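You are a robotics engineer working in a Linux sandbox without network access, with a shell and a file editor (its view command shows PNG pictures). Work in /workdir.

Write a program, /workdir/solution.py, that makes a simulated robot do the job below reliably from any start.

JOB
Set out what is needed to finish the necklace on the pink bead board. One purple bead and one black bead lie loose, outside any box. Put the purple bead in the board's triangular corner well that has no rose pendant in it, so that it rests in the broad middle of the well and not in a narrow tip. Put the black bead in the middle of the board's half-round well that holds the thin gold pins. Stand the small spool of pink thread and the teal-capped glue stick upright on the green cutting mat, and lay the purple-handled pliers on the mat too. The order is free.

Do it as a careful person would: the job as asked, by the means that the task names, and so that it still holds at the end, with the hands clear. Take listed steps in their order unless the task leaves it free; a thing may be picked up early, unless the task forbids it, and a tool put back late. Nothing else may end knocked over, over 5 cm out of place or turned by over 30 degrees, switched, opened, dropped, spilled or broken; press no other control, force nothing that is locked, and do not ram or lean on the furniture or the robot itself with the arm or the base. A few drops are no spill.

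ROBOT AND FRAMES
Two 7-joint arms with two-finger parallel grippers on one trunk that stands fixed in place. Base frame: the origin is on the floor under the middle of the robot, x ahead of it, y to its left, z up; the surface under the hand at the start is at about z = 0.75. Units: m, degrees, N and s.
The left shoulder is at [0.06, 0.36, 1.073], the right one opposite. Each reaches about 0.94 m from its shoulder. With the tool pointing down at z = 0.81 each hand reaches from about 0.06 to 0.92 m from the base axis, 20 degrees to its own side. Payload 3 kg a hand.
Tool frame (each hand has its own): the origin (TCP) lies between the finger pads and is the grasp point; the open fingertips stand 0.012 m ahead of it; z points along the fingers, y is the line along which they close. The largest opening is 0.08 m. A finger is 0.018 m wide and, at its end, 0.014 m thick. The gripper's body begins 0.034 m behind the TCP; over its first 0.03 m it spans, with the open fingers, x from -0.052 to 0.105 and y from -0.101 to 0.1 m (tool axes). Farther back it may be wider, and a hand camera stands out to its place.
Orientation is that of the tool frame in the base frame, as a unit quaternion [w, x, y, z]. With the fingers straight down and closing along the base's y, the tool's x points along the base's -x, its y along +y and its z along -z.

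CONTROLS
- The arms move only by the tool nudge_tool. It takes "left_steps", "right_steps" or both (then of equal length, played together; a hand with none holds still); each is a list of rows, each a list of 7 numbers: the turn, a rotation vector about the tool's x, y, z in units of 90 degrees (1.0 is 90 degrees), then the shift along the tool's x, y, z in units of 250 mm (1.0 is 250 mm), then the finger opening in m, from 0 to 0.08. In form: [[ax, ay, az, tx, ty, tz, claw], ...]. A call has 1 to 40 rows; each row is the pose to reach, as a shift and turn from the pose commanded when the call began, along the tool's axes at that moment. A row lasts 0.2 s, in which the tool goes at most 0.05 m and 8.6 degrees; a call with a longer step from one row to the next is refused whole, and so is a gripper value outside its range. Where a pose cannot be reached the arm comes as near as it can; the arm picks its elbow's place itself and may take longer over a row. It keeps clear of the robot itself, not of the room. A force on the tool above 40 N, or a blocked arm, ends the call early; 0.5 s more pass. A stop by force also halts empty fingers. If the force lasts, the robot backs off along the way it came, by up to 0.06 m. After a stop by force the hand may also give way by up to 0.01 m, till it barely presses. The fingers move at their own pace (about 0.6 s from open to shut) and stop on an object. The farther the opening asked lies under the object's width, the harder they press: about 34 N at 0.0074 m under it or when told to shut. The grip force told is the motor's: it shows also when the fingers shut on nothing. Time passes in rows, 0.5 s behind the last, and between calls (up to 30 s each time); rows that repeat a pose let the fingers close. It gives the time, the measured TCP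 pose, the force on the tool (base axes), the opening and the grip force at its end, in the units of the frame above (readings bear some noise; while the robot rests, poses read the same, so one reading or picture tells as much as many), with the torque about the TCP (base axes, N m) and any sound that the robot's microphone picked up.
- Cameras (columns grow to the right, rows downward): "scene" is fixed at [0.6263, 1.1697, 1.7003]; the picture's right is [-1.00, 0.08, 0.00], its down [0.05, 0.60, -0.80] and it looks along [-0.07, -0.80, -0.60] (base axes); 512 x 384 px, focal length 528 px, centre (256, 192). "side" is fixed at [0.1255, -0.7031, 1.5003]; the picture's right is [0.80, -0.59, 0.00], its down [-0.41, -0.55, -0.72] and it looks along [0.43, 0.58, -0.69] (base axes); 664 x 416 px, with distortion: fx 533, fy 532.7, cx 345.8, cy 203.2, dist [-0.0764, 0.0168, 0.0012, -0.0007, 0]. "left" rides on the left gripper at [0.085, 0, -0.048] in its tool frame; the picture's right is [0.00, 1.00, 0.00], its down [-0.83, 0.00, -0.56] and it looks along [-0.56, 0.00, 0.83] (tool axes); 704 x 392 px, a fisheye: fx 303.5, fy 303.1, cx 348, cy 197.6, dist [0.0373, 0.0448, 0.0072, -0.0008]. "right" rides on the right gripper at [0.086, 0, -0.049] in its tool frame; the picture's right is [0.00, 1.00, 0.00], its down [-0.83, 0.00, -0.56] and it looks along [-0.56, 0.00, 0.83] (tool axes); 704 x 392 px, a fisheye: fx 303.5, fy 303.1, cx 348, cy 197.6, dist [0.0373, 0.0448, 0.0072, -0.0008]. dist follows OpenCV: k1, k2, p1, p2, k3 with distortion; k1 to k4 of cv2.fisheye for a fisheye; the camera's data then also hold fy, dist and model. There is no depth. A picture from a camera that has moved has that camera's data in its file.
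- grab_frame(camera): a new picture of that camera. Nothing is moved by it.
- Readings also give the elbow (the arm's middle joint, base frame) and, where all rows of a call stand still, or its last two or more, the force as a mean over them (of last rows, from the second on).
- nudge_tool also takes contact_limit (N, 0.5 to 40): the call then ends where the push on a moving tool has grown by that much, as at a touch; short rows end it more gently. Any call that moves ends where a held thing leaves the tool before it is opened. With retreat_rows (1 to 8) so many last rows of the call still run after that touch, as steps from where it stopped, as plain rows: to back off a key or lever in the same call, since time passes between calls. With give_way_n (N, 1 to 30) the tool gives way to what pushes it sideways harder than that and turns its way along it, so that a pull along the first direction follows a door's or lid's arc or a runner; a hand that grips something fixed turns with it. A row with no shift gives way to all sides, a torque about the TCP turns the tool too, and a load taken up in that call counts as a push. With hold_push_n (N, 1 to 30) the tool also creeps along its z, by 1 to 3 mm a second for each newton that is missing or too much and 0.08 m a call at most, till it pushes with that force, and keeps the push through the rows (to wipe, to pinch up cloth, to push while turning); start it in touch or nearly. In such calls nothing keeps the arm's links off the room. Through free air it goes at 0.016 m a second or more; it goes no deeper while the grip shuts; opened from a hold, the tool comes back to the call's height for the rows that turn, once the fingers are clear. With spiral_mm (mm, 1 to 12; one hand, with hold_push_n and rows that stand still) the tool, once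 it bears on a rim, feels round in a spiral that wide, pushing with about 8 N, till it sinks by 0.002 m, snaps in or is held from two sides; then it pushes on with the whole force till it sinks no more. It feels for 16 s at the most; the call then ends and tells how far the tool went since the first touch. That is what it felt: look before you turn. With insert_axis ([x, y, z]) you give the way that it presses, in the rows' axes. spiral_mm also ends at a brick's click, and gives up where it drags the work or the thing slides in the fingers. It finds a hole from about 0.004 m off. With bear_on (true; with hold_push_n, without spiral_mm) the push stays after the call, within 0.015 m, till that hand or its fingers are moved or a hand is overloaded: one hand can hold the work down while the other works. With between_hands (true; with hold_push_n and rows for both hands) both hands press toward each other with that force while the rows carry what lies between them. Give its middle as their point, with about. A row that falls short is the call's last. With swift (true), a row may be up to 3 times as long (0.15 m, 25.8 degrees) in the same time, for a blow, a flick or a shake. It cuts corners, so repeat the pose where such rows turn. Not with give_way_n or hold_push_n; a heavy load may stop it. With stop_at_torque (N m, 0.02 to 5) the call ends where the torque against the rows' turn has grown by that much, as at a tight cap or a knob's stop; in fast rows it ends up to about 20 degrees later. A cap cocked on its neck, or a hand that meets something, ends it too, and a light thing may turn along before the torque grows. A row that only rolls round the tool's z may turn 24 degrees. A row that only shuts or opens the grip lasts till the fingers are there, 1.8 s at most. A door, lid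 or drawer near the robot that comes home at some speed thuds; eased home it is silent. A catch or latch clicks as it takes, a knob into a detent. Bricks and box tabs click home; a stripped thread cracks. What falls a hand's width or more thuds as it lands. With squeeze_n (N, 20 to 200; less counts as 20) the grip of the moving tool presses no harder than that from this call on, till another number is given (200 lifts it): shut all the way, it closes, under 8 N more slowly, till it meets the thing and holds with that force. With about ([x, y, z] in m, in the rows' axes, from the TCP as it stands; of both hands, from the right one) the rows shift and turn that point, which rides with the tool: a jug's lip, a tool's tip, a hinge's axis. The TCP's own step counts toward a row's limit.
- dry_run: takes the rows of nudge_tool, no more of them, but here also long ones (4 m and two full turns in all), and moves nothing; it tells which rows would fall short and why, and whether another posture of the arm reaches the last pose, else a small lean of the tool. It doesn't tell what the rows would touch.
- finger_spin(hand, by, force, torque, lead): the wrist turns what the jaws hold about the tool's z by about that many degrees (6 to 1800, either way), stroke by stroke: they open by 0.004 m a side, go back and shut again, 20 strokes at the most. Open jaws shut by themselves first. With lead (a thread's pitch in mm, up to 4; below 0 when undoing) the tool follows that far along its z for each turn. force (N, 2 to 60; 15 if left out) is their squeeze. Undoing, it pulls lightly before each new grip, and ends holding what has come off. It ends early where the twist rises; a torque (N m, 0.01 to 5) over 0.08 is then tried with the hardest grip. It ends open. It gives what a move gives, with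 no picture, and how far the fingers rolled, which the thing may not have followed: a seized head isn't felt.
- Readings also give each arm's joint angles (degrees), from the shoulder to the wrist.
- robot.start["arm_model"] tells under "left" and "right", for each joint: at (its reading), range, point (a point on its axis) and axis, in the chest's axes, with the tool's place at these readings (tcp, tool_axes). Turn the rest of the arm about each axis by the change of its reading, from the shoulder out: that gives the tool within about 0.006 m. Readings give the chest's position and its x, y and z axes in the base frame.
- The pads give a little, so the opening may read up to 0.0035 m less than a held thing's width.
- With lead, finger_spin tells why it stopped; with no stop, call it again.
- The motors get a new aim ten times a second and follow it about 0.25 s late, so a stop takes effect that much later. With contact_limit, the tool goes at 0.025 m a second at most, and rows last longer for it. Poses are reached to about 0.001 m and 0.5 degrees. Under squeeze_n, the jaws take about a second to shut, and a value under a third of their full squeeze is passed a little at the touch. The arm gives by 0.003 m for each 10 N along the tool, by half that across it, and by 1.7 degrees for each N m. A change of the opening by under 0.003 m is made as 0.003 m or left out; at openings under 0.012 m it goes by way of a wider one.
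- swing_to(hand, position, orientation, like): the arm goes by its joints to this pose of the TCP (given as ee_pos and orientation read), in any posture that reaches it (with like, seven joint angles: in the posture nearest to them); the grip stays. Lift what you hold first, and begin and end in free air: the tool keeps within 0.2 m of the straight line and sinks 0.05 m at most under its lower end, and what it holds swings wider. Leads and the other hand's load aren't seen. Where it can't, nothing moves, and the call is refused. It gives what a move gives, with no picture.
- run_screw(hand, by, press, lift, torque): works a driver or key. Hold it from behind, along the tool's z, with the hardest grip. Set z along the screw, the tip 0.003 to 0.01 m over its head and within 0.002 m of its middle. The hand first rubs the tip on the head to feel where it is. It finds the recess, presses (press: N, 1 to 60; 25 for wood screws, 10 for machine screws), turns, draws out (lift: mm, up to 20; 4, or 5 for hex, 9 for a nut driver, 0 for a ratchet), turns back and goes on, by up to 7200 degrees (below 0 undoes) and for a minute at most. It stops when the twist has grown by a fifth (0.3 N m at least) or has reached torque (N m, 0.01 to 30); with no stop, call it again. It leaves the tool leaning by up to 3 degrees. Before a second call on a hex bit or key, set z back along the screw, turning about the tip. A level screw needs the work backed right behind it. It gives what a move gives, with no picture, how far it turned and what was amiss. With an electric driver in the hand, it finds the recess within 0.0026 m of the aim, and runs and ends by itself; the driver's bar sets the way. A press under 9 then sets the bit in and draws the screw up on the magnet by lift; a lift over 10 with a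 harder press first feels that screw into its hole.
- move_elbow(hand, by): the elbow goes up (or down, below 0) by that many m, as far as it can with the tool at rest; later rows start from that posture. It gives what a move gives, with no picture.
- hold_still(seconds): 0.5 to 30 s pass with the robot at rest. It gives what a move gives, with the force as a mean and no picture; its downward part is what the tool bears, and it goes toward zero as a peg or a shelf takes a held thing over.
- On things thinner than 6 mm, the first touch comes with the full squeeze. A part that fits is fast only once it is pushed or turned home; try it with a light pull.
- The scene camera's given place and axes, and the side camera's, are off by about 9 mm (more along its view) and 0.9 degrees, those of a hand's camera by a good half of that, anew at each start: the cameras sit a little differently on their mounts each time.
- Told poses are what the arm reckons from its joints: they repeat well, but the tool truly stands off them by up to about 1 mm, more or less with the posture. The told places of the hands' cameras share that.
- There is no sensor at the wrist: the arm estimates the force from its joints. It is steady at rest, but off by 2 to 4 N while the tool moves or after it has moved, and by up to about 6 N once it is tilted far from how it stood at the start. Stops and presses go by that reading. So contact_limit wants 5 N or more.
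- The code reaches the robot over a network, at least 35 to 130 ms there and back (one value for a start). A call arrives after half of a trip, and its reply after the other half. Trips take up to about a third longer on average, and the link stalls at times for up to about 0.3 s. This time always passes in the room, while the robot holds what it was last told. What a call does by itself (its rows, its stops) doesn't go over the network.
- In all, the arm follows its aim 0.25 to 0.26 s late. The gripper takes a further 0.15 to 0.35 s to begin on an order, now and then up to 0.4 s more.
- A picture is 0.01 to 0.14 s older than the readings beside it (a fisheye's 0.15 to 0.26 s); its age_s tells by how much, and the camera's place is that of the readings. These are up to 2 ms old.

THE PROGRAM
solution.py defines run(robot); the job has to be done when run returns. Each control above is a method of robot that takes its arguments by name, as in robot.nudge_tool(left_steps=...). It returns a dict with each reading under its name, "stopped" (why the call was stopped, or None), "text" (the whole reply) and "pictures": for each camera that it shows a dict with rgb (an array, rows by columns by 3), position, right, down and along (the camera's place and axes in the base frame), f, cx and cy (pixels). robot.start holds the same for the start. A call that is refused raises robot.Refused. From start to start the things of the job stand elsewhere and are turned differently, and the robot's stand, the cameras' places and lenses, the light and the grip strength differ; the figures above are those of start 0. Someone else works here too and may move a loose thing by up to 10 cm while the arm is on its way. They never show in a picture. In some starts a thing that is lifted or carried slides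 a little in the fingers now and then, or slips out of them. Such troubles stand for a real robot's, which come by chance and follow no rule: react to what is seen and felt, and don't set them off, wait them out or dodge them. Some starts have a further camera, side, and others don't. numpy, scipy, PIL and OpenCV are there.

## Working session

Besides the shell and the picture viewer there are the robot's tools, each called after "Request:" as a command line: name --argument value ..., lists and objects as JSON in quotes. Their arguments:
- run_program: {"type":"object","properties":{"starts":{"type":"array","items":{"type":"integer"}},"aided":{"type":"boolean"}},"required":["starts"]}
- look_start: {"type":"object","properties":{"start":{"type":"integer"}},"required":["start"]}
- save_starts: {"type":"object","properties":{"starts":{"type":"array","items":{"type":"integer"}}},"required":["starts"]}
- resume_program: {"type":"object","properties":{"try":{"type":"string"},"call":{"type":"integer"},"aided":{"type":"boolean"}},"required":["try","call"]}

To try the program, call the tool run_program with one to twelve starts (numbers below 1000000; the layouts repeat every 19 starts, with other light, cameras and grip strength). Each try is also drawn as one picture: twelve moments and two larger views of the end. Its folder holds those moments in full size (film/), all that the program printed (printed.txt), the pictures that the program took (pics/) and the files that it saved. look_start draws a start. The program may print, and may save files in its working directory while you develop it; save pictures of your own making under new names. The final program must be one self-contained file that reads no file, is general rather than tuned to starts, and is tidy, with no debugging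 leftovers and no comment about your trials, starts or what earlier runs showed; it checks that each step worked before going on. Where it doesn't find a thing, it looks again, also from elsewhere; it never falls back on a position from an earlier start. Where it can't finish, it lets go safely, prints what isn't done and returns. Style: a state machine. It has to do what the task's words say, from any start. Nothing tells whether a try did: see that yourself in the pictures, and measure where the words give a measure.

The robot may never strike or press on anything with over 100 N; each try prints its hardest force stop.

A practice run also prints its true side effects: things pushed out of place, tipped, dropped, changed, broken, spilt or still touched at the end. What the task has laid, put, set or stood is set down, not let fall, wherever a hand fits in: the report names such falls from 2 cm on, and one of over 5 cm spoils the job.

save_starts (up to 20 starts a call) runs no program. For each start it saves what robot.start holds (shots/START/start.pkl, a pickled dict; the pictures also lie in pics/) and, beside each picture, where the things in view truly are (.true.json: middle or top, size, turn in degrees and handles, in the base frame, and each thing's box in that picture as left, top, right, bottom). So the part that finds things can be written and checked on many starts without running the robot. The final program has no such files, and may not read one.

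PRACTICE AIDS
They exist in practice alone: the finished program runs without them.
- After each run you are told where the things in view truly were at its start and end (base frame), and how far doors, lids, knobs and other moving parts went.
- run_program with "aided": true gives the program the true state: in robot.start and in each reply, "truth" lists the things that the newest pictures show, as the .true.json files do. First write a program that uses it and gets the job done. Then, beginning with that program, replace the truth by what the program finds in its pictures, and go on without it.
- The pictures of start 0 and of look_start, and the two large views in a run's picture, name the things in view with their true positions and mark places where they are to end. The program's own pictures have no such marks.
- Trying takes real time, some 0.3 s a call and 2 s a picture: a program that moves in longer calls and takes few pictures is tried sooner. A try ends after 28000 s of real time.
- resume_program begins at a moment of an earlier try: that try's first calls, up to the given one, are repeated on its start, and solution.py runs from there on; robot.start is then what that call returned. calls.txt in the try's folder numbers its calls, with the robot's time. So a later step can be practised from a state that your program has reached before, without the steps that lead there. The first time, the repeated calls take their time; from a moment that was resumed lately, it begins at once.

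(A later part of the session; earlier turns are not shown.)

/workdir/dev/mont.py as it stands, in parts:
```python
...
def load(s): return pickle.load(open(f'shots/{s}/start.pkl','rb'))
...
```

Request:
run_program --starts '[0]' --aided true

```text
start 0: the program ran to its end; ended at 14 s after 14 calls; force stops 0; side effects: none; picture: runs/002_start0/film.png
truly, at the start (base frame, m): 8 mm purple pearl bead middle [0.353, -0.181, 0.754], turned -4.0 degrees; bead board corner well top [0.644, -0.042, 0.755], turned -90.0 degrees; bead board pin well top [0.713, 0.042, 0.755], turned -90.0 degrees; thread spool middle [0.296, 0.18, 0.771], turned 97.0 degrees; cutting mat middle [0.768, 0.05, 0.751], turned -90.0 degrees; glue stick middle [0.46, 0.25, 0.79], turned -90.0 degrees; pliers middle [0.37, -0.068, 0.758], turned 119.0 degrees; glue stick cap middle [0.46, 0.25, 0.831], turned -90.0 degrees; bead organiser lid middle [0.81, -0.217, 0.777], turned to -0.0 degrees (shut 0.0, open 110.0); 10 mm pink pearl bead middle [0.792, -0.188, 0.759], turned -43.0 degrees; bead organiser box middle [0.81, -0.218, 0.764], turned -89.0 degrees; beading line spool middle [0.721, 0.266, 0.773], turned -90.0 degrees; rose pendant middle [0.63, 0.115, 0.769], turned -90.0 degrees; ruler middle [0.7, -0.48, 0.751], turned 2.0 degrees; 4 mm silver ring lid middle [0.769, 0.223, 0.767], turned to -0.0 degrees (shut 0.0, open 105.0); 4 mm gold ring lid middle [0.769, 0.191, 0.767], turned to -0.0 degrees (shut 0.0, open 105.0)
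truly, at the end (base frame, m): 8 mm purple pearl bead middle [0.353, -0.181, 0.754], turned -4.0 degrees; bead board corner well top [0.644, -0.042, 0.755], turned -90.0 degrees; 8 mm black pearl bead middle [0.698, -0.267, 0.754], turned -129.0 degrees; bead board pin well top [0.713, 0.042, 0.755], turned -90.0 degrees; thread spool middle [0.296, 0.18, 0.771], turned 97.0 degrees; cutting mat middle [0.768, 0.05, 0.751], turned -90.0 degrees; glue stick middle [0.46, 0.25, 0.79], turned -90.0 degrees; pliers middle [0.37, -0.068, 0.758], turned 119.0 degrees; blue pearl bead middle [0.668, -0.021, 0.766], turned -62.0 degrees; cream pearl bead middle [0.664, -0.016, 0.766], turned -95.0 degrees; cream pearl bead middle [0.672, -0.025, 0.766], turned -98.0 degrees; cream pearl bead middle [0.661, -0.012, 0.766], turned 136.0 degrees; cream pearl bead middle [0.677, -0.028, 0.766], turned -62.0 degrees; blue pearl bead middle [0.658, -0.007, 0.766], turned 46.0 degrees; blue pearl bead middle [0.681, -0.032, 0.766], turned -88.0 degrees; cream pearl bead middle [0.655, -0.003, 0.766], turned -89.0 degrees
truly, parts that move: bead organiser lid turns from 0 (shut) to 110 (open) degrees: -0 at the start, -0 to -0 on the way, -0 at the end; 4 mm silver ring lid turns from 0 (shut) to 105 (open) degrees: -0 at the start, -0 to -0 on the way, -0 at the end; 4 mm gold ring lid turns from 0 (shut) to 105 (open) degrees: -0 at the start, -0 to -0 on the way, -0 at the end; 5 mm silver ring lid turns from 0 (shut) to 105 (open) degrees: -0 at the start, -0 to -0 on the way, -0 at the end; 5 mm gold ring lid turns from 0 (shut) to 105 (open) degrees: -0 at the start, -0 to -0 on the way, -0 at the end; 6 mm gold ring lid turns from 0 (shut) to 105 (open) degrees: -0 at the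 start, -0 to -0 on the way, -0 at the end; 7 mm gold ring lid turns from 0 (shut) to 105 (open) degrees: -0 at the start, -0 to -0 on the way, -0 at the end
-4.7, -11.4, -6.8, 142.7, -1.8, 48.6, -10.2]
right_elbow: [0.0768, -0.3711, 1.3989]
chest position: [-0.0001, 0.0001, 1.073]
chest axes: [[1.0, 0.0, 0.0], [0.0, 1.0, 0.0], [0.0, 0.0, 1.0]]
[{'name': '8 mm purple pearl bead', 'centre': [0.353, -0.181, 0.754], 'size': [0.008, 0.008, 0.008], 'yaw': -4.0, 'tilt': 0, 'foot_top_z': [0.75, 0.758]}, {'name': 'bead board corner well', 'top': [0.644, -0.042, 0.755], 'size': [0.022, 0.022], 'yaw': -90.0}, {'name': '8 mm black pearl bead', 'centre': [0.698, -0.267, 0.754], 'size': [0.008, 0.008, 0.008], 'yaw': -129.0, 'tilt': 0, 'foot_top_z': [0.75, 0.758]}, {'name': 'bead board pin well', 'top': [0.713, 0.042, 0.755], 'size': [0.06, 0.03], 'yaw': -90.0}, {'name': 'thread spool', 'centre': [0.296, 0.18, 0.771], 'size': [0.028, 0.028, 0.043], 'yaw': 97.0, 'tilt': 0, 'foot_top_z': [0.75, 0.793]}, {'name': 'cutting mat', 'centre': [0.768, 0.05, 0.751], 'size': [0.62, 0.45, 0.003], 'yaw': -90.0, 'tilt': 0, 'foot_top_z': [0.75, 0.753]}, {'name': 'glue stick', 'centre': [0.46, 0.25, 0.79], 'size': [0.025, 0.024, 0.081], 'yaw': -90.0, 'tilt': 0, 'foot_top_z': [0.75, 0.831]}, {'name': 'pliers', 'centre': [0.37, -0.068, 0.758], 'size': [0.173, 0.04, 0.016], 'yaw': 119.0, 'tilt': 1, 'foot_top_z': [0.748, 0.767], 'handles': [[0.383, -0.106, 0.757]]}, {'name': 'blue pearl bead', 'centre': [0.668, -0.021, 0.766], 'size': [0.006, 0.006, 0.006], 'yaw': -62.0, 'tilt': 71, 'foot_top_z': [0.762, 0.771]}, {'name': 'cream pearl bead', 'centre': [0.664, -0.016, 0.766], 'size': [0.006, 0.006, 0.006], 'yaw': -95.0, 'tilt': 99, 'foot_top_z': [0.763, 0.77]}, {'name': 'cream pearl bead', 'centre': [0.672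, -0.025, 0.766], 'size': [0.006, 0.006, 0.006], 'yaw': -98.0, 'tilt': 41, 'foot_top_z': [0.762, 0.771]}, {'name': 'cream pearl bead', 'centre': [0.661, -0.012, 0.766], 'size': [0.006, 0.006, 0.006], 'yaw': 136.0, 'tilt': 101, 'foot_top_z': [0.763, 0.77]}, {'name': 'cream pearl bead', 'centre': [0.677, -0.028, 0.766], 'size': [0.006, 0.006, 0.006], 'yaw': -62.0, 'tilt': 92, 'foot_top_z': [0.763, 0.77]}, {'name': 'blue pearl bead', 'centre': [0.658, -0.007, 0.766], 'size': [0.006, 0.006, 0.006], 'yaw': 46.0, 'tilt': 120, 'foot_top_z': [0.762, 0.771]}, {'name': 'blue pearl bead', 'centre': [0.681, -0.032, 0.766], 'size': [0.006, 0.006, 0.006], 'yaw': -88.0, 'tilt': 84, 'foot_top_z': [0.763, 0.77]}, {'name': 'cream pearl bead', 'centre': [0.655, -0.003, 0.766], 'size': [0.006, 0.006, 0.006], 'yaw': -89.0, 'tilt': 76, 'foot_top_z': [0.763, 0.77]}]
```

```bash
cd /workdir; ls runs/002_start0 runs/002_start0/pics; cat runs/002_start0/calls.txt | cut -c1-200; grep -v "^\[{" runs/002_start0/printed.txt | cut -c1-900 | grep -v -E "^(left|right|chest)[_ ]"
```

```text
runs/002_start0:
a0.pkl
a0.png
a1.pkl
a1.png
a2.pkl
a2.png
a3.pkl
a3.png
a4.pkl
a4.png
calls.txt
film
film.png
pics
printed.txt
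solution.py

runs/002_start0/pics:
000_left.json
000_left.png
000_right.json
000_right.png
000_scene.json
000_scene.png
000_side.json
000_side.png
002_right.json
002_right.png
007_left.json
007_left.png
009_left.json
009_left.png
011_left.json
011_left.png
014_left.json
014_left.png
1 1.2 s nudge_tool
2 1.3 s grab_frame
3 1.5 s dry_run
4 3.3 s nudge_tool
5 5.7 s nudge_tool
6 5.8 s grab_frame
7 7.1 s nudge_tool
8 7.2 s grab_frame
9 8.7 s nudge_tool
10 8.8 s grab_frame
11 10.9 s nudge_tool
12 11.0 s grab_frame
13 13.1 s nudge_tool
14 14.2 s hold_still
/workdir/runs/002_start0 ['.link', 'solution.py', 'printed.txt', 'pics'] ['Refused', '_answer', '_n', 'start']
move right [ 0.6 -0.3  1. ] err [-0.2  0.3  0.1] 0.0 None [] clock 1.2 F [1.0, 0.2, -1.2] w 0.0799 0.0 rt 0.72
clock: 1.2
dict_keys(['stopped', 'text', 'clock', 'left_ee_pos', 'left_orientation', 'left_ft_force', 'left_wrist_torque', 'left_grip_width', 'left_gripper_force', 'left_joint angles', 'left_elbow', 'right_ee_pos', 'right_orientation', 'right_ft_force', 'right_wrist_torque', 'right_grip_width', 'right_gripper_force', 'right_joint angles', 'right_elbow', "right joints allow a turn about the tool's z of", 'chest position', 'chest axes', 'truth', 'pictures'])
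snap a0 0.81 None
taken
dict_keys(['stopped', 'text', 'taken', 'truth', 'pictures'])
{'stopped': None, 'text': 'right hand would fall short: row 1 (row 1: the arm is stretched; short by 0.107 m and 0.0 degrees; no clear posture reaches the last pose from here)', 'right hand would fall short': 'row 1 (row 1: the arm is stretched; short by 0.107 m and 0.0 degrees; no clear posture reaches the last pose from here)', 'truth': [{'name': '8 mm purple pearl bead', 'centre': [0.353, -0.181, 0.754], 'size': [0.008, 0.008, 0.008], 'yaw': -4.0, 'tilt': 0, 'foot_top_z': [0.75, 0.758]}, {'name': 'bead board corner well', 'top': [0.644, -0.042, 0.755], 'size': [0.022, 0.022], 'yaw': -90.0}, {'name': 'bead board pin well', 'top': [0.713, 0.042, 0.755], 'size': [0.06, 0.03], 'yaw': -90.0}, {'name': 'thread spool', 'centre': [0.296, 0.18, 0.771], 'size': [0.028, 0.028, 0.043], 'yaw': 97.0, 'tilt': 0, 'foot_top_z': [0.75, 0.793]}, {'name': 'cutting mat', 'centre': [0.768, 0.05, 0.751], 's
move right [ 0.5  -0.45  1.  ] err [-0.3 -0.1 -0.4] 0.11 None [] clock 3.3 F [-0.7, 0.1, 0.8] w 0.0799 0.1 rt 1.01
move left [0.7  0.04 0.95] err [0. 0. 0.] 0.27 None [] clock 5.7 F [0.6, 0.6, 0.2] w 0.0799 0.0 rt 1.28
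snap a1 0.72 None
move left [0.7  0.04 0.86] err [-0.7  0.3  0.4] 0.5 None [] clock 7.1 F [-0.2, 0.8, -0.1] w 0.0799 0.0 rt 0.7
snap a2 0.68 None
move left [ 0.644 -0.042  0.82 ] err [ 0.7  0.1 -0.8] 0.26 None [] clock 8.7 F [-0.2, -0.1, 0.0] w 0.0081 0.0 rt 0.8
snap a3 0.65 None
move left [ 0.644 -0.042  0.82 ] err [0.1 0.5 0.3] 0.31 None [] clock 10.9 F [0.1, -0.7, 1.0] w 0.0 26.0 rt 1.22
snap a4 0.87 None
move left [ 0.644 -0.042  0.95 ] err [ 0.2 -0.5 -0.1] 0.11 None [] clock 13.1 F [0.6, 0.3, 0.1] w 0.0799 0.1 rt 1.25
clock: 14.2
```

```bash
cd /workdir/runs/002_start0; python3 -c "
import cv2,numpy as np
I=[cv2.imread(f'a{i}.png') for i in (1,2,3,4)]
cv2.imwrite('/workdir/view/t.png',np.vstack([np.hstack(I[:2]),np.hstack(I[2:])]))
"; grep "joints allow" printed.txt | cut -c1-200 | head -3
```

```text
right joints allow a turn about the tool's z of: [110.0, -210.0]
dict_keys(['stopped', 'text', 'clock', 'left_ee_pos', 'left_orientation', 'left_ft_force', 'left_wrist_torque', 'left_grip_width', 'left_gripper_force', 'left_joint angles', 'left_elbow', 'right_ee_po
```

View /workdir/view/t.png

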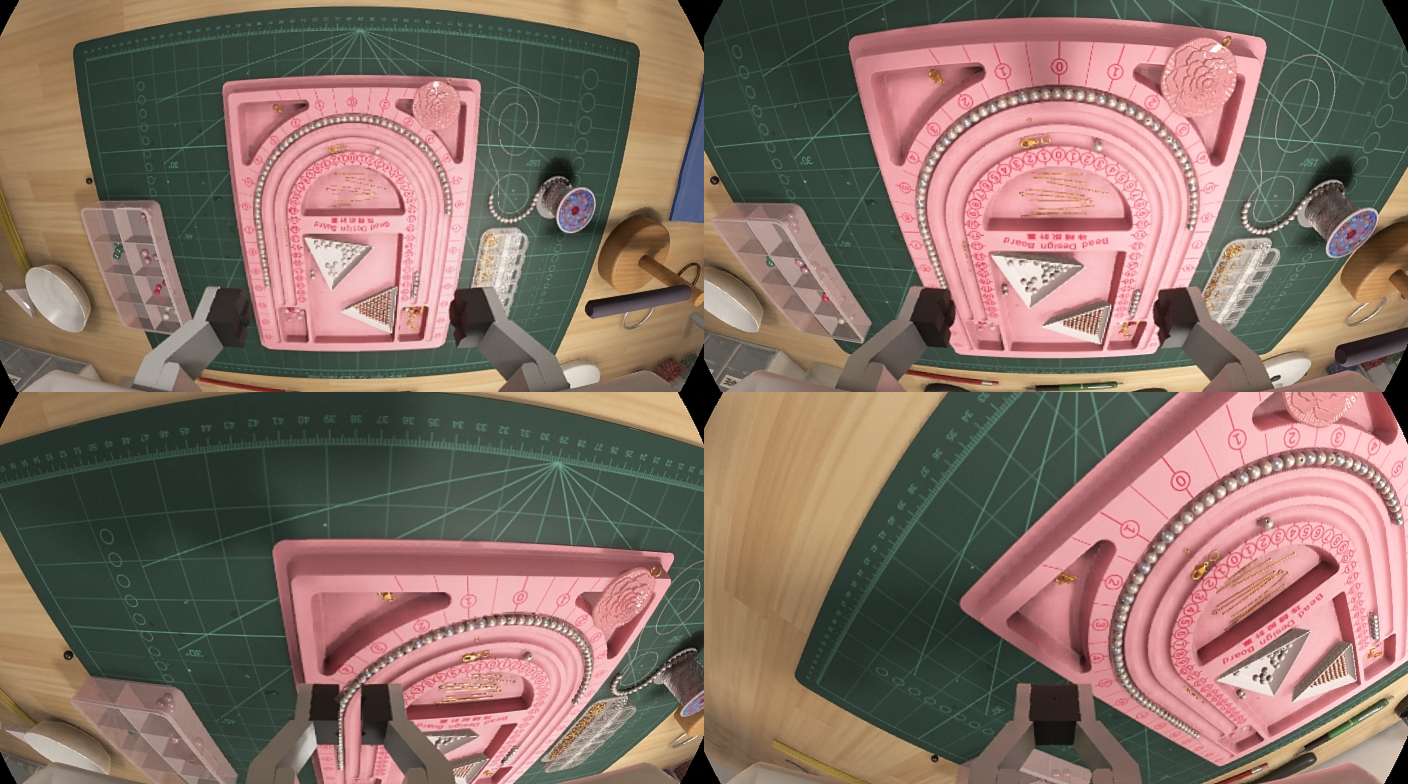

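```bash
cd /workdir; cat > dev/cam0.py <<'E'
import numpy as np, cv2, pickle
def proj(p,X):
    R=np.array([p['right'],p['down'],p['along']]); c=(X-p['position'])@R.T
    if p.get('model')=='fisheye':
        r=np.hypot(c[...,0],c[...,1]); th=np.arctan2(r,c[...,2]); k=p['dist']
        td=th*(1+k[0]*th**2+k[1]*th**4+k[2]*th**6+k[3]*th**8)
        s=td/np.maximum(r,1e-9)
        return np.stack([p['f']*c[...,0]*s+p['cx'],p['fy']*c[...,1]*s+p['cy']],-1)
    x=c[...,0]/c[...,2];y=c[...,1]/c[...,2]
    if 'dist' in p:
        k1,k2,p1,p2,k3=p['dist']; r2=x*x+y*y; f=1+k1*r2+k2*r2**2+k3*r2**3
        x,y=x*f+2*p1*x*y+p2*(r2+2*x*x),y*f+p1*(r2+2*y*y)+2*p2*x*y
    return np.stack([p['f']*x+p['cx'],p.get('fy',p['f'])*y+p['cy']],-1)
def ortho(p,x0,x1,y0,y1,z,res):
    X,Y=np.meshgrid(np.arange(x0,x1,res),np.arange(y0,y1,res),indexing='ij')
    uv=proj(p,np.stack([X,Y,np.full_like(X,z)],-1)).astype(np.float32)
    return cv2.remap(p['rgb'],uv[...,0],uv[...,1],cv2.INTER_CUBIC)
E
python3 -c "
import sys; sys.path.insert(0,'dev')
from cam0 import *
out=[]
for n in ('a2','a3'):
    p=pickle.load(open(f'runs/002_start0/{n}.pkl','rb'))['pictures']['left']
    x0,y0,res=.59,-.09,.0004
    o=ortho(p,x0,.80,y0,.18,.766,res).copy()
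    for x in np.arange(.6,.8,.02):
        cv2.putText(o,'%.2f'%x,(0,int((x-x0)/res)),0,.35,(255,255,255))
        for y in np.arange(-.08,.18,.02):
            cv2.circle(o,(int((y-y0)/res),int((x-x0)/res)),1,(0,0,255),-1)
    for y in np.arange(-.08,.18,.02): cv2.putText(o,'%.2f'%y,(int((y-y0)/res)-12,10),0,.35,(255,255,255))
    for (x,y,a,b) in((.644,-.042,.011,.011),(.713,.042,.015,.03)):
        cv2.rectangle(o,(int((y-b-y0)/res),int((x-a-x0)/res)),(int((y+b-y0)/res),int((x+a-x0)/res)),(0,255,0))
    out.append(o)
cv2.imwrite('view/t.png',np.hstack(out)[:,:,::-1])
"
```

```text
(no output)
```

View /workdir/view/t.png

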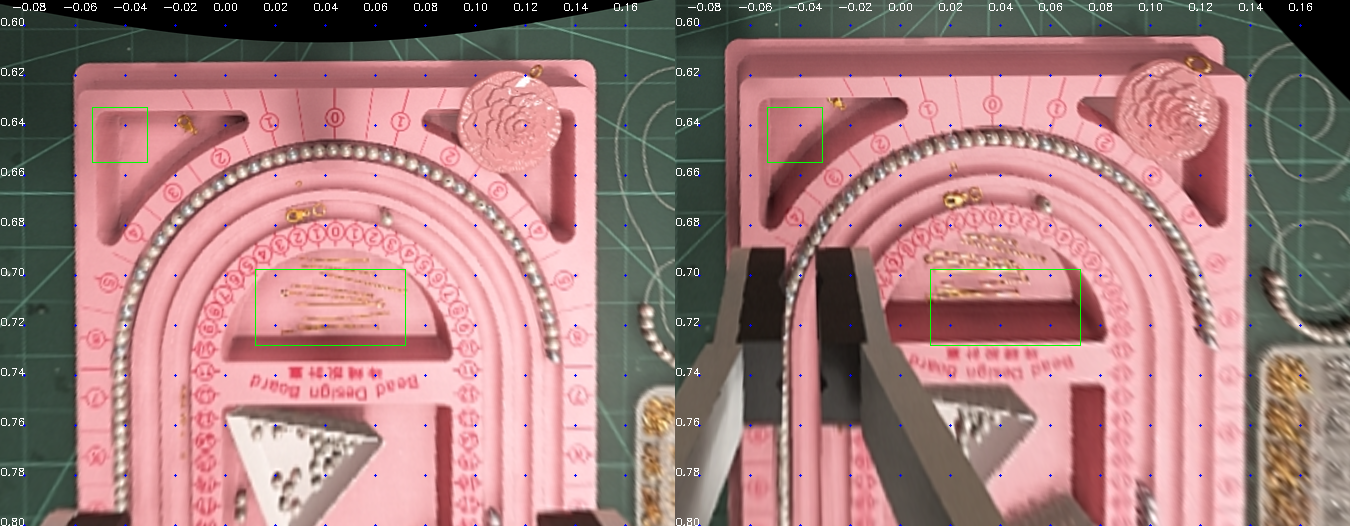

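View /workdir/runs/002_start0/film.png

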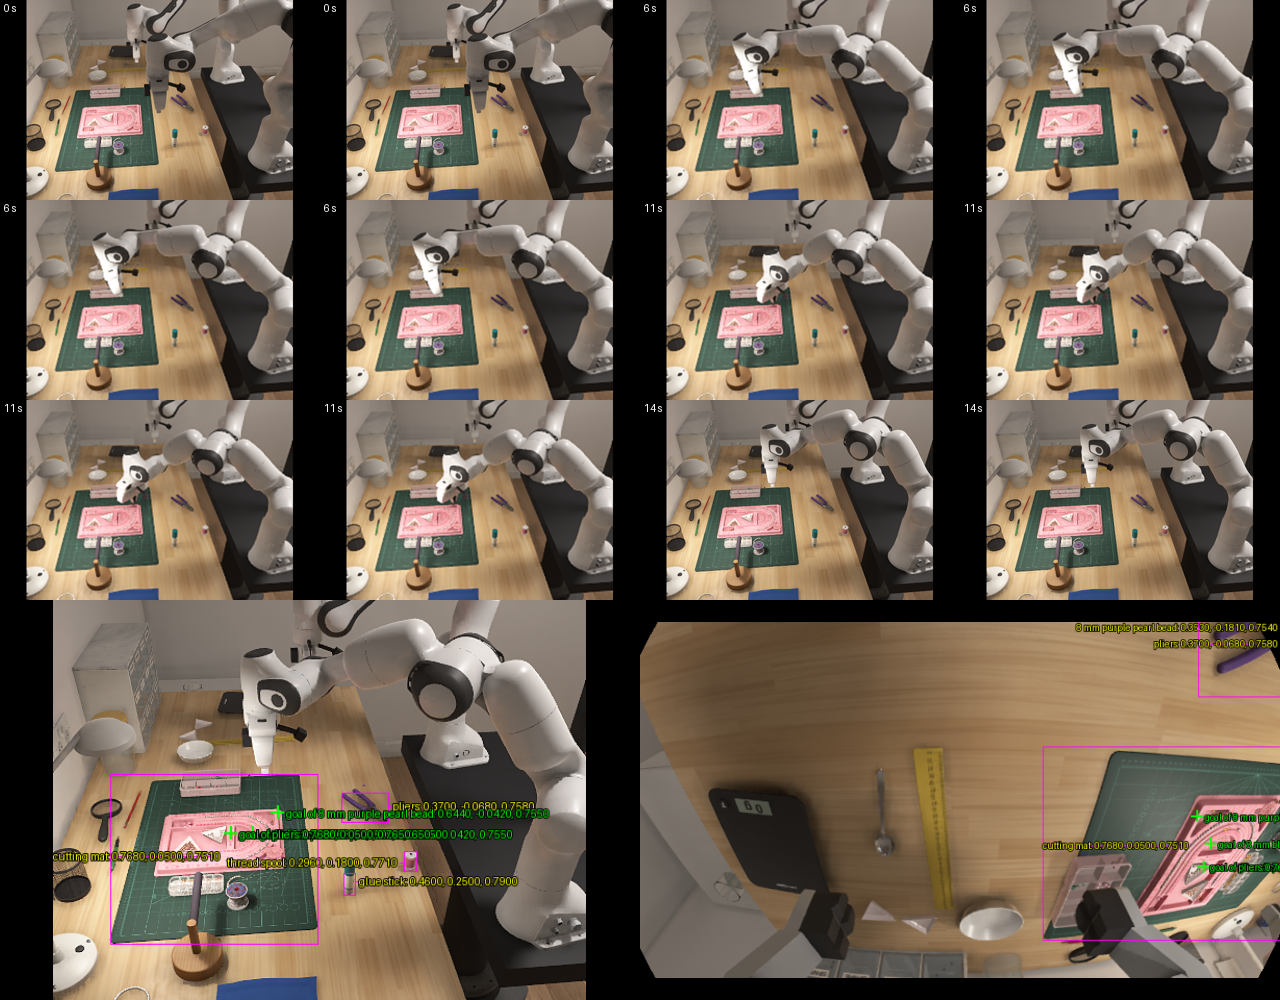

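```bash
cd /workdir; cat > dev/base0.py <<'E'
import numpy as np, cv2, pickle, time
from scipy.spatial.transform import Rotation as Rot
def qR(q): return Rot.from_quat([q[1],q[2],q[3],q[0]]).as_matrix()
def toolR(yaw=0,pitch=0,roll=0):
    D=np.diag([-1.,1,-1])
    return Rot.from_euler('ZYX',[yaw,-pitch,roll],degrees=True).as_matrix()@D
class B:
    def __init__(s,robot):
        s.r=robot; s.last=robot.start; s.n=0
        s.grip={'left':.08,'right':.08}
        s.cmd={h:s.pose(h) for h in s.grip}
    def pose(s,h): return np.array(s.last[h+'_ee_pos']),qR(s.last[h+'_orientation'])
    def move(s,h,p=None,R=None,grip=None,step=.045,ang=8,hold=1,**kw):
        p0,R0=s.cmd[h]
        p=p0 if p is None else np.array(p,float); R=R0 if R is None else R
        if grip is not None: s.grip[h]=grip
        d=R0.T@(np.array(p)-p0); rv=Rot.from_matrix(R0.T@R).as_rotvec(degrees=True)
        n=int(max(1,np.ceil(np.linalg.norm(d)/step),np.ceil(np.linalg.norm(rv)/ang)))
        rows=[[*(rv*k/n/90),*(d*k/n/.25),s.grip[h]] for k in range(1,n+1)]
        rows+=[rows[-1]]*hold
        s.last=s.r.nudge_tool(**{h+'_steps':[[float(x) for x in r] for r in rows]},**kw)
        p1,R1=s.pose(h)
        s.cmd[h]=(p,R)
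        if s.last['stopped'] or np.linalg.norm(p1-p)>.003: s.cmd[h]=(p1,R1)
        print('move',h,np.round(p,4),'err',np.round((p1-p)*1000,1),round(Rot.from_matrix(R1.T@R).magnitude()*57.3,2),s.last['stopped'],'t',s.last['clock'],'F',s.last[h+'_ft_force'],'w',s.last[h+'_grip_width'],s.last[h+'_gripper_force'],{k:v for k,v in s.last.items() if not k.startswith(('left_','right_','chest')) and k not in('text','truth','pictures','stopped','clock') and 'allow' not in k})
        return s.last
    def snap(s,cam,name):
        r=s.r.grab_frame(camera=cam)
        d={k:v for k,v in r.items()}; d['reading']={k:v for k,v in s.last.items() if k not in('pictures','truth')}
        pickle.dump(d,open(name+'.pkl','wb'))
        cv2.imwrite(name+'.png',r['pictures'][cam]['rgb'][:,:,::-1])
        s.truth={t['name']:t for t in r.get('truth',[])}
        return r
E
cat dev/base0.py > solution.py; cat >> solution.py <<'E'
def run(robot):
    b=B(robot)
    b.move('left',[.35,.55,1.0],toolR())
    i=0
    for h,sg in(('right',-1),('left',1)):
        for p,o in (([.50,.42,1.02],(0,-15)),([.50,.2,1.02],(0,-15)),([.50,.0,1.02],(0,-15)),([.68,.1,.98],(-50,-10)),([.66,.2,.98],(50,-10)),([.70,.3,.98],(0,-20)),([.66,.05,.92],(0,15)),([.66,.05,.90],(0,-20))):
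            b.move(h,[p[0],p[1]*sg,p[2]],toolR(o[0]*sg,o[1]),hold=2); b.snap(h,f'c{h}{i%8}'); i+=1
        if h=='right':
            b.move(h,[.40,-.068,.90],toolR(0,-25)); b.snap(h,'pl')
            b.move(h,[.40,-.18,.84],toolR(0,0)); b.snap(h,'pb')
            b.move(h,[.35,-.55,1.0],toolR())
    b.move('left',[.46,.25,.95],toolR())
    b.move('left',[.42,.25,.88],toolR(0,10)); b.snap('left','gl')
    b.move('left',[.30,.18,.88],toolR(0,0)); b.snap('left','sp')
    b.move('left',[.45,.30,1.05],toolR(0,0))
    b.move('left',[.45,.22,1.0],toolR(-90,50))
    b.move('right',[.45,-.06,.96],toolR(0,0),grip=.01)
    b.snap('left','f0')
    b.move('right',[.45,-.06,.96],toolR(90,0),grip=.01)
    b.snap('left','f1')
    b.move('right',grip=.08,hold=3)
    b.snap('left','f2')
E
```

```text
(no output)
```

Request:
run_program --starts '[0]' --aided true

```text
start 0: the program ran to its end; ended at 70 s after 51 calls; force stops 0; side effects: none; picture: runs/003_start0/film.png
truly, at the start (base frame, m): 8 mm purple pearl bead middle [0.353, -0.181, 0.754], turned -4.0 degrees; bead board corner well top [0.644, -0.042, 0.755], turned -90.0 degrees; bead board pin well top [0.713, 0.042, 0.755], turned -90.0 degrees; thread spool middle [0.296, 0.18, 0.771], turned 97.0 degrees; cutting mat middle [0.768, 0.05, 0.751], turned -90.0 degrees; glue stick middle [0.46, 0.25, 0.79], turned -90.0 degrees; pliers middle [0.37, -0.068, 0.758], turned 119.0 degrees; glue stick cap middle [0.46, 0.25, 0.831], turned -90.0 degrees; bead organiser lid middle [0.81, -0.217, 0.777], turned to -0.0 degrees (shut 0.0, open 110.0); 10 mm pink pearl bead middle [0.792, -0.188, 0.759], turned -43.0 degrees; bead organiser box middle [0.81, -0.218, 0.764], turned -89.0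 degrees; beading line spool middle [0.721, 0.266, 0.773], turned -90.0 degrees; rose pendant middle [0.63, 0.115, 0.769], turned -90.0 degrees; ruler middle [0.7, -0.48, 0.751], turned 2.0 degrees; 4 mm silver ring lid middle [0.769, 0.223, 0.767], turned to -0.0 degrees (shut 0.0, open 105.0); 4 mm gold ring lid middle [0.769, 0.191, 0.767], turned to -0.0 degrees (shut 0.0, open 105.0)
truly, at the end (base frame, m): 8 mm purple pearl bead middle [0.353, -0.181, 0.754], turned -4.0 degrees; bead board corner well top [0.644, -0.042, 0.755], turned -90.0 degrees; 8 mm black pearl bead middle [0.698, -0.267, 0.754], turned -129.0 degrees; bead board pin well top [0.713, 0.042, 0.755], turned -90.0 degrees; thread spool middle [0.296, 0.18, 0.771], turned 97.0 degrees; cutting mat middle [0.768, 0.05, 0.751], turned -90.0 degrees; glue stick middle [0.46, 0.25, 0.79], turned -90.0 degrees; pliers middle [0.37, -0.068, 0.758], turned 119.0 degrees; glue stick cap middle [0.46, 0.25, 0.831], turned -90.0 degrees; rose pendant middle [0.63, 0.115, 0.769], turned -90.0 degrees; beading line end middle [0.653, 0.209, 0.753], turned to 0.0 degrees (shut 0.0, open 150.0); cream pearl bead middle [0.662, 0.099, 0.766], turned -55.0 degrees; cream pearl bead middle [0.666, 0.103, 0.766], turned -89.0 degrees; blue pearl bead middle [0.67, 0.108, 0.766], turned -87.0 degrees; cream pearl bead middle [0.674, 0.111, 0.766], turned -41.0 degrees; cream pearl bead middle [0.678, 0.115, 0.766], turned 157.0 degrees
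truly, parts that move: bead organiser lid turns from 0 (shut) to 110 (open) degrees: -0 at the start, -0 to -0 on the way, -0 at the end; 4 mm silver ring lid turns from 0 (shut) to 105 (open) degrees: -0 at the start, -0 to -0 on the way, -0 at the end; 4 mm gold ring lid turns from 0 (shut) to 105 (open) degrees: -0 at the start, -0 to -0 on the way, -0 at the end; 5 mm gold ring lid turns from 0 (shut) to 105 (open) degrees: -0 at the start, -0 to -0 on the way, -0 at the end; 6 mm silver ring lid turns from 0 (shut) to 105 (open) degrees: -0 at the start, -0 to -0 on the way, -0 at the end; 5 mm silver ring lid turns from 0 (shut) to 105 (open) degrees: -0 at the start, -0 to -0 on the way, -0 at the end; kitchen scale tare button slides from 0 (shut) to 2 (open) mm: -0 at the start, -0 to -0 on the way, -0 at the end; 6 mm gold ring lid turns from 0 (shut) to 105 (open) degrees: -0 at the start, -0 to -0 on the way, -0 at the end
 [ 0.   0.6 -0.4] 0.13 None t 9.1 F [0.2, -0.9, -0.3] w 0.0799 0.0 {}
move right [ 0.68 -0.1   0.98] err [ 0.5 -0.6 -0.3] 0.27 None t 11.7 F [0.6, 0.2, 1.0] w 0.0799 0.1 {}
move right [ 0.66 -0.2   0.98] err [0.5 0.2 0. ] 0.24 None t 15.4 F [-1.2, -0.7, 0.7] w 0.0799 0.1 {}
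move right [ 0.7  -0.3   0.98] err [ 0.5  0.1 -0.2] 0.35 None t 18.0 F [0.0, 0.3, 1.0] w 0.0799 0.0 {}
move right [ 0.66 -0.05  0.92] err [-0.1  0.3 -0.3] 0.26 None t 20.4 F [0.7, -0.2, 1.8] w 0.0799 0.0 {}
move right [ 0.66 -0.05  0.9 ] err [0.7 0.2 0.2] 0.12 None t 22.6 F [0.5, 0.6, 0.9] w 0.0799 0.1 {}
move right [ 0.4   -0.068  0.9  ] err [ 0.4 -0.4 -0.3] 0.12 None t 24.8 F [0.8, -0.8, 1.2] w 0.0799 0.1 {}
move right [ 0.4  -0.18  0.84] err [ 0.3  0.  -0.4] 0.0 None t 26.5 F [0.2, 1.2, 0.5] w 0.0799 0.0 {}
move right [ 0.35 -0.55  1.  ] err [-0.1 -0.1  0. ] 0.11 None t 29.5 F [-2.0, -0.5, 1.2] w 0.0799 0.1 {}
move left [0.5  0.42 1.02] err [ 0.3  0.  -0.1] 0.05 None t 31.5 F [-0.7, 1.2, 0.9] w 0.0799 0.0 {}
move left [0.5  0.2  1.02] err [-0.8  0.2  0.1] 0.05 None t 33.7 F [0.3, 0.7, 0.7] w 0.0799 0.0 {}
move left [0.5  0.   1.02] err [ 0.2 -0.4  0.1] 0.05 None t 35.9 F [0.0, 1.1, 1.2] w 0.0799 0.1 {}
move left [0.68 0.1  0.98] err [0.  0.6 0.3] 0.12 None t 38.5 F [-1.2, 0.0, 0.5] w 0.0799 0.0 {}
move left [0.66 0.2  0.98] err [-0.2  0.6 -0.4] 0.23 None t 42.3 F [-0.4, 1.1, 0.7] w 0.0799 0.1 {}
move left [0.7  0.3  0.98] err [-0.4  0.7 -0.1] 0.24 None t 44.8 F [-0.7, 0.1, -0.1] w 0.0799 0.1 {}
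move left [0.66 0.05 0.92] err [-0.5  0.4  0.2] 0.35 None t 47.2 F [-0.5, 0.7, -0.8] w 0.0799 0.1 {}
move left [0.66 0.05 0.9 ] err [-0.3  0.1  0.1] 0.32 None t 49.4 F [-0.8, 0.4, 0.5] w 0.0799 0.0 {}
move left [0.46 0.25 0.95] err [-0.2  0.4  0.1] 0.26 None t 51.8 F [0.7, 0.2, 0.8] w 0.0799 0.1 {}
move left [0.42 0.25 0.88] err [-0.4  0.5 -0.2] 0.27 None t 53.0 F [-0.1, 0.4, -0.6] w 0.0799 0.0 {}
move left [0.3  0.18 0.88] err [ 0.1  0.8 -0.3] 0.2 None t 54.8 F [0.0, -0.5, 0.4] w 0.0799 0.0 {}
move left [0.45 0.3  1.05] err [0.3 0.8 0.6] 0.26 None t 57.0 F [-0.7, -0.4, 0.4] w 0.0799 0.2 {}
move left [0.45 0.22 1.  ] err [-0.2  0.2  0. ] 0.09 None t 60.4 F [0.7, -0.7, 0.5] w 0.0799 0.0 {}
move right [ 0.45 -0.06  0.96] err [-0.1 -0.1 -0.1] 0.28 None t 63.6 F [-2.0, -0.6, -0.3] w 0.01 0.0 {}
move right [ 0.45 -0.06  0.96] err [-0.1  0.8  0. ] 0.23 None t 67.0 F [0.3, 0.0, 0.0] w 0.01 0.0 {}
move right [ 0.45 -0.06  0.96] err [ 0.2  0.3 -0.3] 0.18 None t 69.4 F [-0.5, -1.2, 0.8] w 0.0799 0.1 {}
```

```bash
cd /workdir/runs/003_start0; python3 -c "
import sys; sys.path.insert(0,'/workdir/dev')
from cam0 import *
out=[]
for n,ax in (('f0',0),('f1',0),('f2',0)):
    p=pickle.load(open(n+'.pkl','rb'))['pictures']['left']
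    res=.0006
    Z,U=np.meshgrid(np.arange(.22,-.04,-res),np.arange(-.135,.135,res),indexing='ij')
    uv=proj(p,np.stack([.45+U,np.full_like(U,-.06),.96+Z],-1)).astype(np.float32)
    o=cv2.remap(p['rgb'],uv[...,0],uv[...,1],cv2.INTER_CUBIC)
    for z in np.arange(-.02,.22,.02):
        cv2.putText(o,'%d'%round(z*1000),(0,int((.22-z)/res)),0,.35,(255,255,0))
        for u in np.arange(-.12,.13,.02): cv2.circle(o,(int((u+.135)/res),int((.22-z)/res)),1,(255,0,0),-1)
    out.append(o)
top=np.hstack(out)
I=[cv2.imread(n+'.png')[:,127:577,::-1] for n in ('pl','gl','sp')]
b=np.hstack(I)
cv2.imwrite('/workdir/view/t.png',np.vstack([top[:,:1350],b])[:,:,::-1])
"
```

```text
(no output)
```

View /workdir/view/t.png

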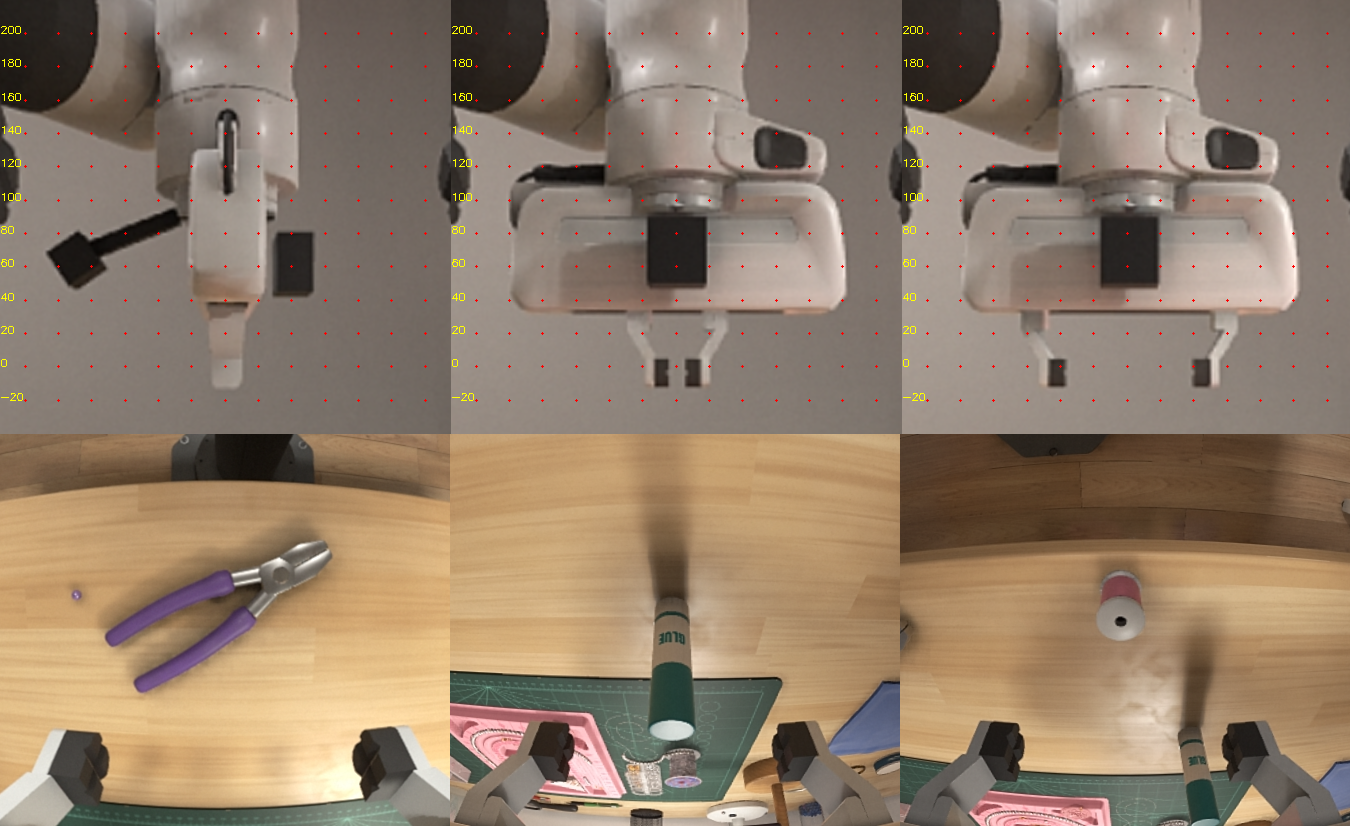

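```bash
cd /workdir; cat > dev/cal0.py <<'E'
import sys,time; sys.path.insert(0,'/workdir/dev')
from cam0 import *
from base0 import qR
from scipy.spatial.transform import Rotation as Rot
from scipy.optimize import least_squares
def rays(p,uv):
    K=np.array([[p['f'],0,p['cx']],[0,p['fy'],p['cy']],[0,0,1]])
    m=np.stack([(uv[:,0]-p['cx'])/p['f'],(uv[:,1]-p['cy'])/p['fy']],-1); td=np.linalg.norm(m,axis=1); th=td.copy(); k=p['dist']
    for _ in range(20): th=td/(1+k[0]*th**2+k[1]*th**4+k[2]*th**6+k[3]*th**8)
    return np.c_[m/td[:,None]*np.sin(th)[:,None],np.cos(th)]
def axes(p): return np.array([p['right'],p['down'],p['along']]).T
def fix(p,x):
    q=dict(p); R=axes(p); q['position']=p['position']+R@x[:3]; R2=R@Rot.from_rotvec(x[3:6]).as_matrix()
    q['right'],q['down'],q['along']=R2.T; return q
run=sys.argv[1]
for h in ('right','left'):
    D=[pickle.load(open(f'{run}/c{h}{i}.pkl','rb')) for i in range(8)]
    P=[d['pictures'][h] for d in D]
    for d,p in zip(D[:2],P):
        R=qR(d['reading'][h+'_orientation']); print(np.round(R.T@(p['position']-d['reading'][h+'_ee_pos']),4),np.round(R.T@p['along'],4))
    F=[]; sift=cv2.SIFT_create(1500,contrastThreshold=.012); t=time.time()
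    for p in P:
        res=.001; x0=p['position'][0]-.3;y0=p['position'][1]-.35
        o=ortho(p,x0,x0+.7,y0,y0+.7,.753,res)
        g=cv2.cvtColor(o,cv2.COLOR_RGB2GRAY); f=o.astype(float)
        kp,de=sift.detectAndCompute(g,None)
        xy=np.array([k.pt for k in kp])[:,::-1]*res+[x0,y0]
        uv=proj(p,np.c_[xy,np.full(len(xy),.753)])
        bl=cv2.medianBlur(o,9).astype(float); ij=np.array([k.pt for k in kp]).round().astype(int); c=bl[ij[:,1],ij[:,0]]
        green=c[:,1]>c[:,0]*1.1
        ok=(uv[:,1]<280)&(uv[:,1]>5)&(abs(uv[:,0]-348)<300)
        F.append((xy[ok],rays(p,uv[ok]),de[ok],green[ok]))
    M=[]
    for i in range(8):
        for j in range(i):
            a,b=F[i],F[j]
            dd=np.linalg.norm(a[0][:,None]-b[0][None],axis=2)
            S=(a[2]**2).sum(1)[:,None]+(b[2]**2).sum(1)[None]-2*a[2]@b[2].T
            S[dd>.035]=1e9
            o=np.argsort(S,1)[:,:2]; r=np.arange(len(S)); s0=S[r,o[:,0]];s1=S[r,o[:,1]]
            ok=(s0<.55*s1)&(s0<250**2)
            for k in r[ok]: M.append((i,j,*a[1][k],*b[1][o[k,0]],a[3][k]&b[3][o[k,0]]))
    M=np.array(M); print(len(M),M[:,8].sum(),time.time()-t)
    Rs=np.array([axes(p) for p in P]); Ps=np.array([p['position'] for p in P])
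    def geo(x,M):
        dR=Rot.from_rotvec(x[3:6]).as_matrix(); out=[]
        for idx,r in((M[:,0].astype(int),M[:,2:5]),(M[:,1].astype(int),M[:,5:8])):
            out.append((Ps[idx]+Rs[idx]@x[:3],np.einsum('nij,nj->ni',Rs[idx],r@dR.T)))
        return out
    def resid(x,M,free):
        z=x[6] if free else .753
        (o1,d1),(o2,d2)=geo(x,M)
        a=o1+d1*((z-o1[:,2])/d1[:,2])[:,None]; b=o2+d2*((z-o2[:,2])/d2[:,2])[:,None]
        return (a-b)[:,:2].ravel()*1000
    for name,sel,free in (('all fixedz',range(8),0),('all freez',range(8),1),('5',[1,2,3,4,5],0),('3',[2,3,4],0),('4',[1,3,4,7],0)):
        m=M[(M[:,8]>0)&np.isin(M[:,0],sel)&np.isin(M[:,1],sel)]
        x=np.r_[np.zeros(6),.753]
        for sc in(5,1): x=least_squares(resid,x,args=(m,free),loss='cauchy',f_scale=sc,x_scale=.01).x
        e=np.linalg.norm(resid(x,m,free).reshape(-1,2),axis=1)
        print(h,name,len(m),np.round(x[:3]*1000,2),np.round(np.degrees(x[3:6]),2),round(x[6],4),'med',np.median(e).round(2),(e<1.5).mean().round(2))
        if name=='all fixedz': np.save(f'{run}/cal_{h}.npy',x)
E
python3 dev/cal0.py runs/003_start0
```

```text
[ 0.0871 -0.0004 -0.0483] [-5.616e-01 -6.000e-04  8.274e-01]
[ 0.0868 -0.0011 -0.0487] [-5.627e-01 -5.000e-04  8.267e-01]
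1766 836.0 2.4637458324432373
right all fixedz 836 [-3.32  1.88 11.14] [0.03 0.22 0.24] 0.753 med 0.9 0.59
right all freez 836 [-3.29  1.64 11.53] [0.02 0.21 0.25] 0.7525 med 0.88 0.59
right 5 477 [-3.17  2.18 11.18] [0.09 0.21 0.22] 0.753 med 0.78 0.6
right 3 136 [-3.13  1.89 11.34] [0.04 0.22 0.17] 0.753 med 0.82 0.62
right 4 213 [-3.1   1.33 11.37] [-0.05  0.21  0.19] 0.753 med 1.1 0.55
[ 0.0862  0.0007 -0.0484] [-5.608e-01 -6.000e-04  8.280e-01]
[ 0.086   0.0008 -0.0484] [-5.612e-01 -7.000e-04  8.278e-01]
1647 461.0 2.0158538818359375
left all fixedz 461 [  0.33  -3.84 -13.26] [-0.47 -0.17 -0.1 ] 0.753 med 1.8 0.49
left all freez 461 [  0.34  -3.38 -14.04] [-0.45 -0.17 -0.1 ] 0.7539 med 1.64 0.48
left 5 231 [  0.22  -3.1  -13.29] [-0.35 -0.15 -0.08] 0.753 med 5.08 0.45
left 3 66 [ 1.00e-02 -1.52e+00 -1.37e+01] [-0.11 -0.12 -0.06] 0.753 med 21.33 0.21
left 4 88 [ -0.07  -4.32 -12.86] [-0.57 -0.14 -0.01] 0.753 med 10.2 0.32
```

```bash
cd /workdir; cat dev/base0.py > solution.py; cat >> solution.py <<'E'
def run(robot):
    b=B(robot); h='right'
    def show(n,*names):
        b.snap(h,n)
        for k in names: print('   TRUTH',k,{a:v for a,v in b.truth.get(k,{}).items() if a in('centre','yaw','tilt')})
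    PB='8 mm purple pearl bead'; BB='8 mm black pearl bead'
    b.move('left',[.35,.55,1.0],toolR())
    b.move(h,[.353,-.181,.85],toolR(90),grip=.024)
    b.move(h,[.353,-.181,.772])
    b.move(h,[.353,-.181,.755],contact_limit=5)
    b.move(h,[.353,-.181,.7635])
    b.move(h,grip=0,squeeze_n=20,hold=3)
    show('g0',PB)
    b.move(h,[.353,-.181,.80])
    show('g1',PB)
    b.move(h,[.644,-.042,.80],toolR(45))
    show('g2',PB)
    b.move(h,[.644,-.042,.765],contact_limit=5)
    show('g3',PB)
    p,R=b.pose(h); b.move(h,p+[0,0,.0015])
    b.move(h,grip=.014,hold=2)
    show('g4',PB)
    b.move(h,[.644,-.042,.85]); show('g5',PB)
    robot.hold_still(seconds=5); show('g6',PB)
    b.move(h,[.37,-.068,.85],toolR(119-180),grip=.07)
    b.move(h,[.37,-.068,.765]); b.move(h,grip=0,squeeze_n=40,hold=3); show('p0','pliers')
    b.move(h,[.37,-.068,.80]); show('p1','pliers')
    print(robot.hold_still(seconds=1)['text'].split('right_')[3:5])
    b.move(h,[.635,-.17,.80],toolR(-45)); show('p2','pliers')
    b.move(h,[.635,-.17,.76],contact_limit=5); show('p3','pliers')
    b.move(h,grip=.06,hold=2); b.move(h,[.635,-.17,.9]); show('p4','pliers',PB)
    b.move(h,[.35,-.55,1.0],toolR())
    h='left'
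    b.move(h,[.46,.25,.9],toolR(),grip=.06)
    b.move(h,[.46,.25,.817]); b.move(h,grip=0,squeeze_n=20,hold=3); show('u0','glue stick','glue stick cap')
    b.move(h,[.46,.25,.835]); show('u1','glue stick','glue stick cap')
    b.move(h,[.585,.32,.835]); b.move(h,[.585,.32,.815],contact_limit=5); show('u2','glue stick','glue stick cap')
    b.move(h,grip=.06,hold=2); b.move(h,[.585,.32,.92]); show('u3','glue stick','glue stick cap')
    b.move(h,[.296,.18,.92]); b.move(h,[.296,.18,.778]); b.move(h,grip=0,squeeze_n=20,hold=3); show('s0','thread spool')
    b.move(h,[.296,.18,.795]); b.move(h,[.585,.19,.795]); show('s1','thread spool')
    b.move(h,[.585,.19,.77],contact_limit=5); show('s2','thread spool')
    b.move(h,grip=.06,hold=2); b.move(h,[.585,.19,.92]); show('s3','thread spool')
E
sed -i "s/print('move',h,np.round(p,4)/print('mv',h[0],np.round(p,4)/" solution.py dev/base0.py
```

```text
(no output)
```

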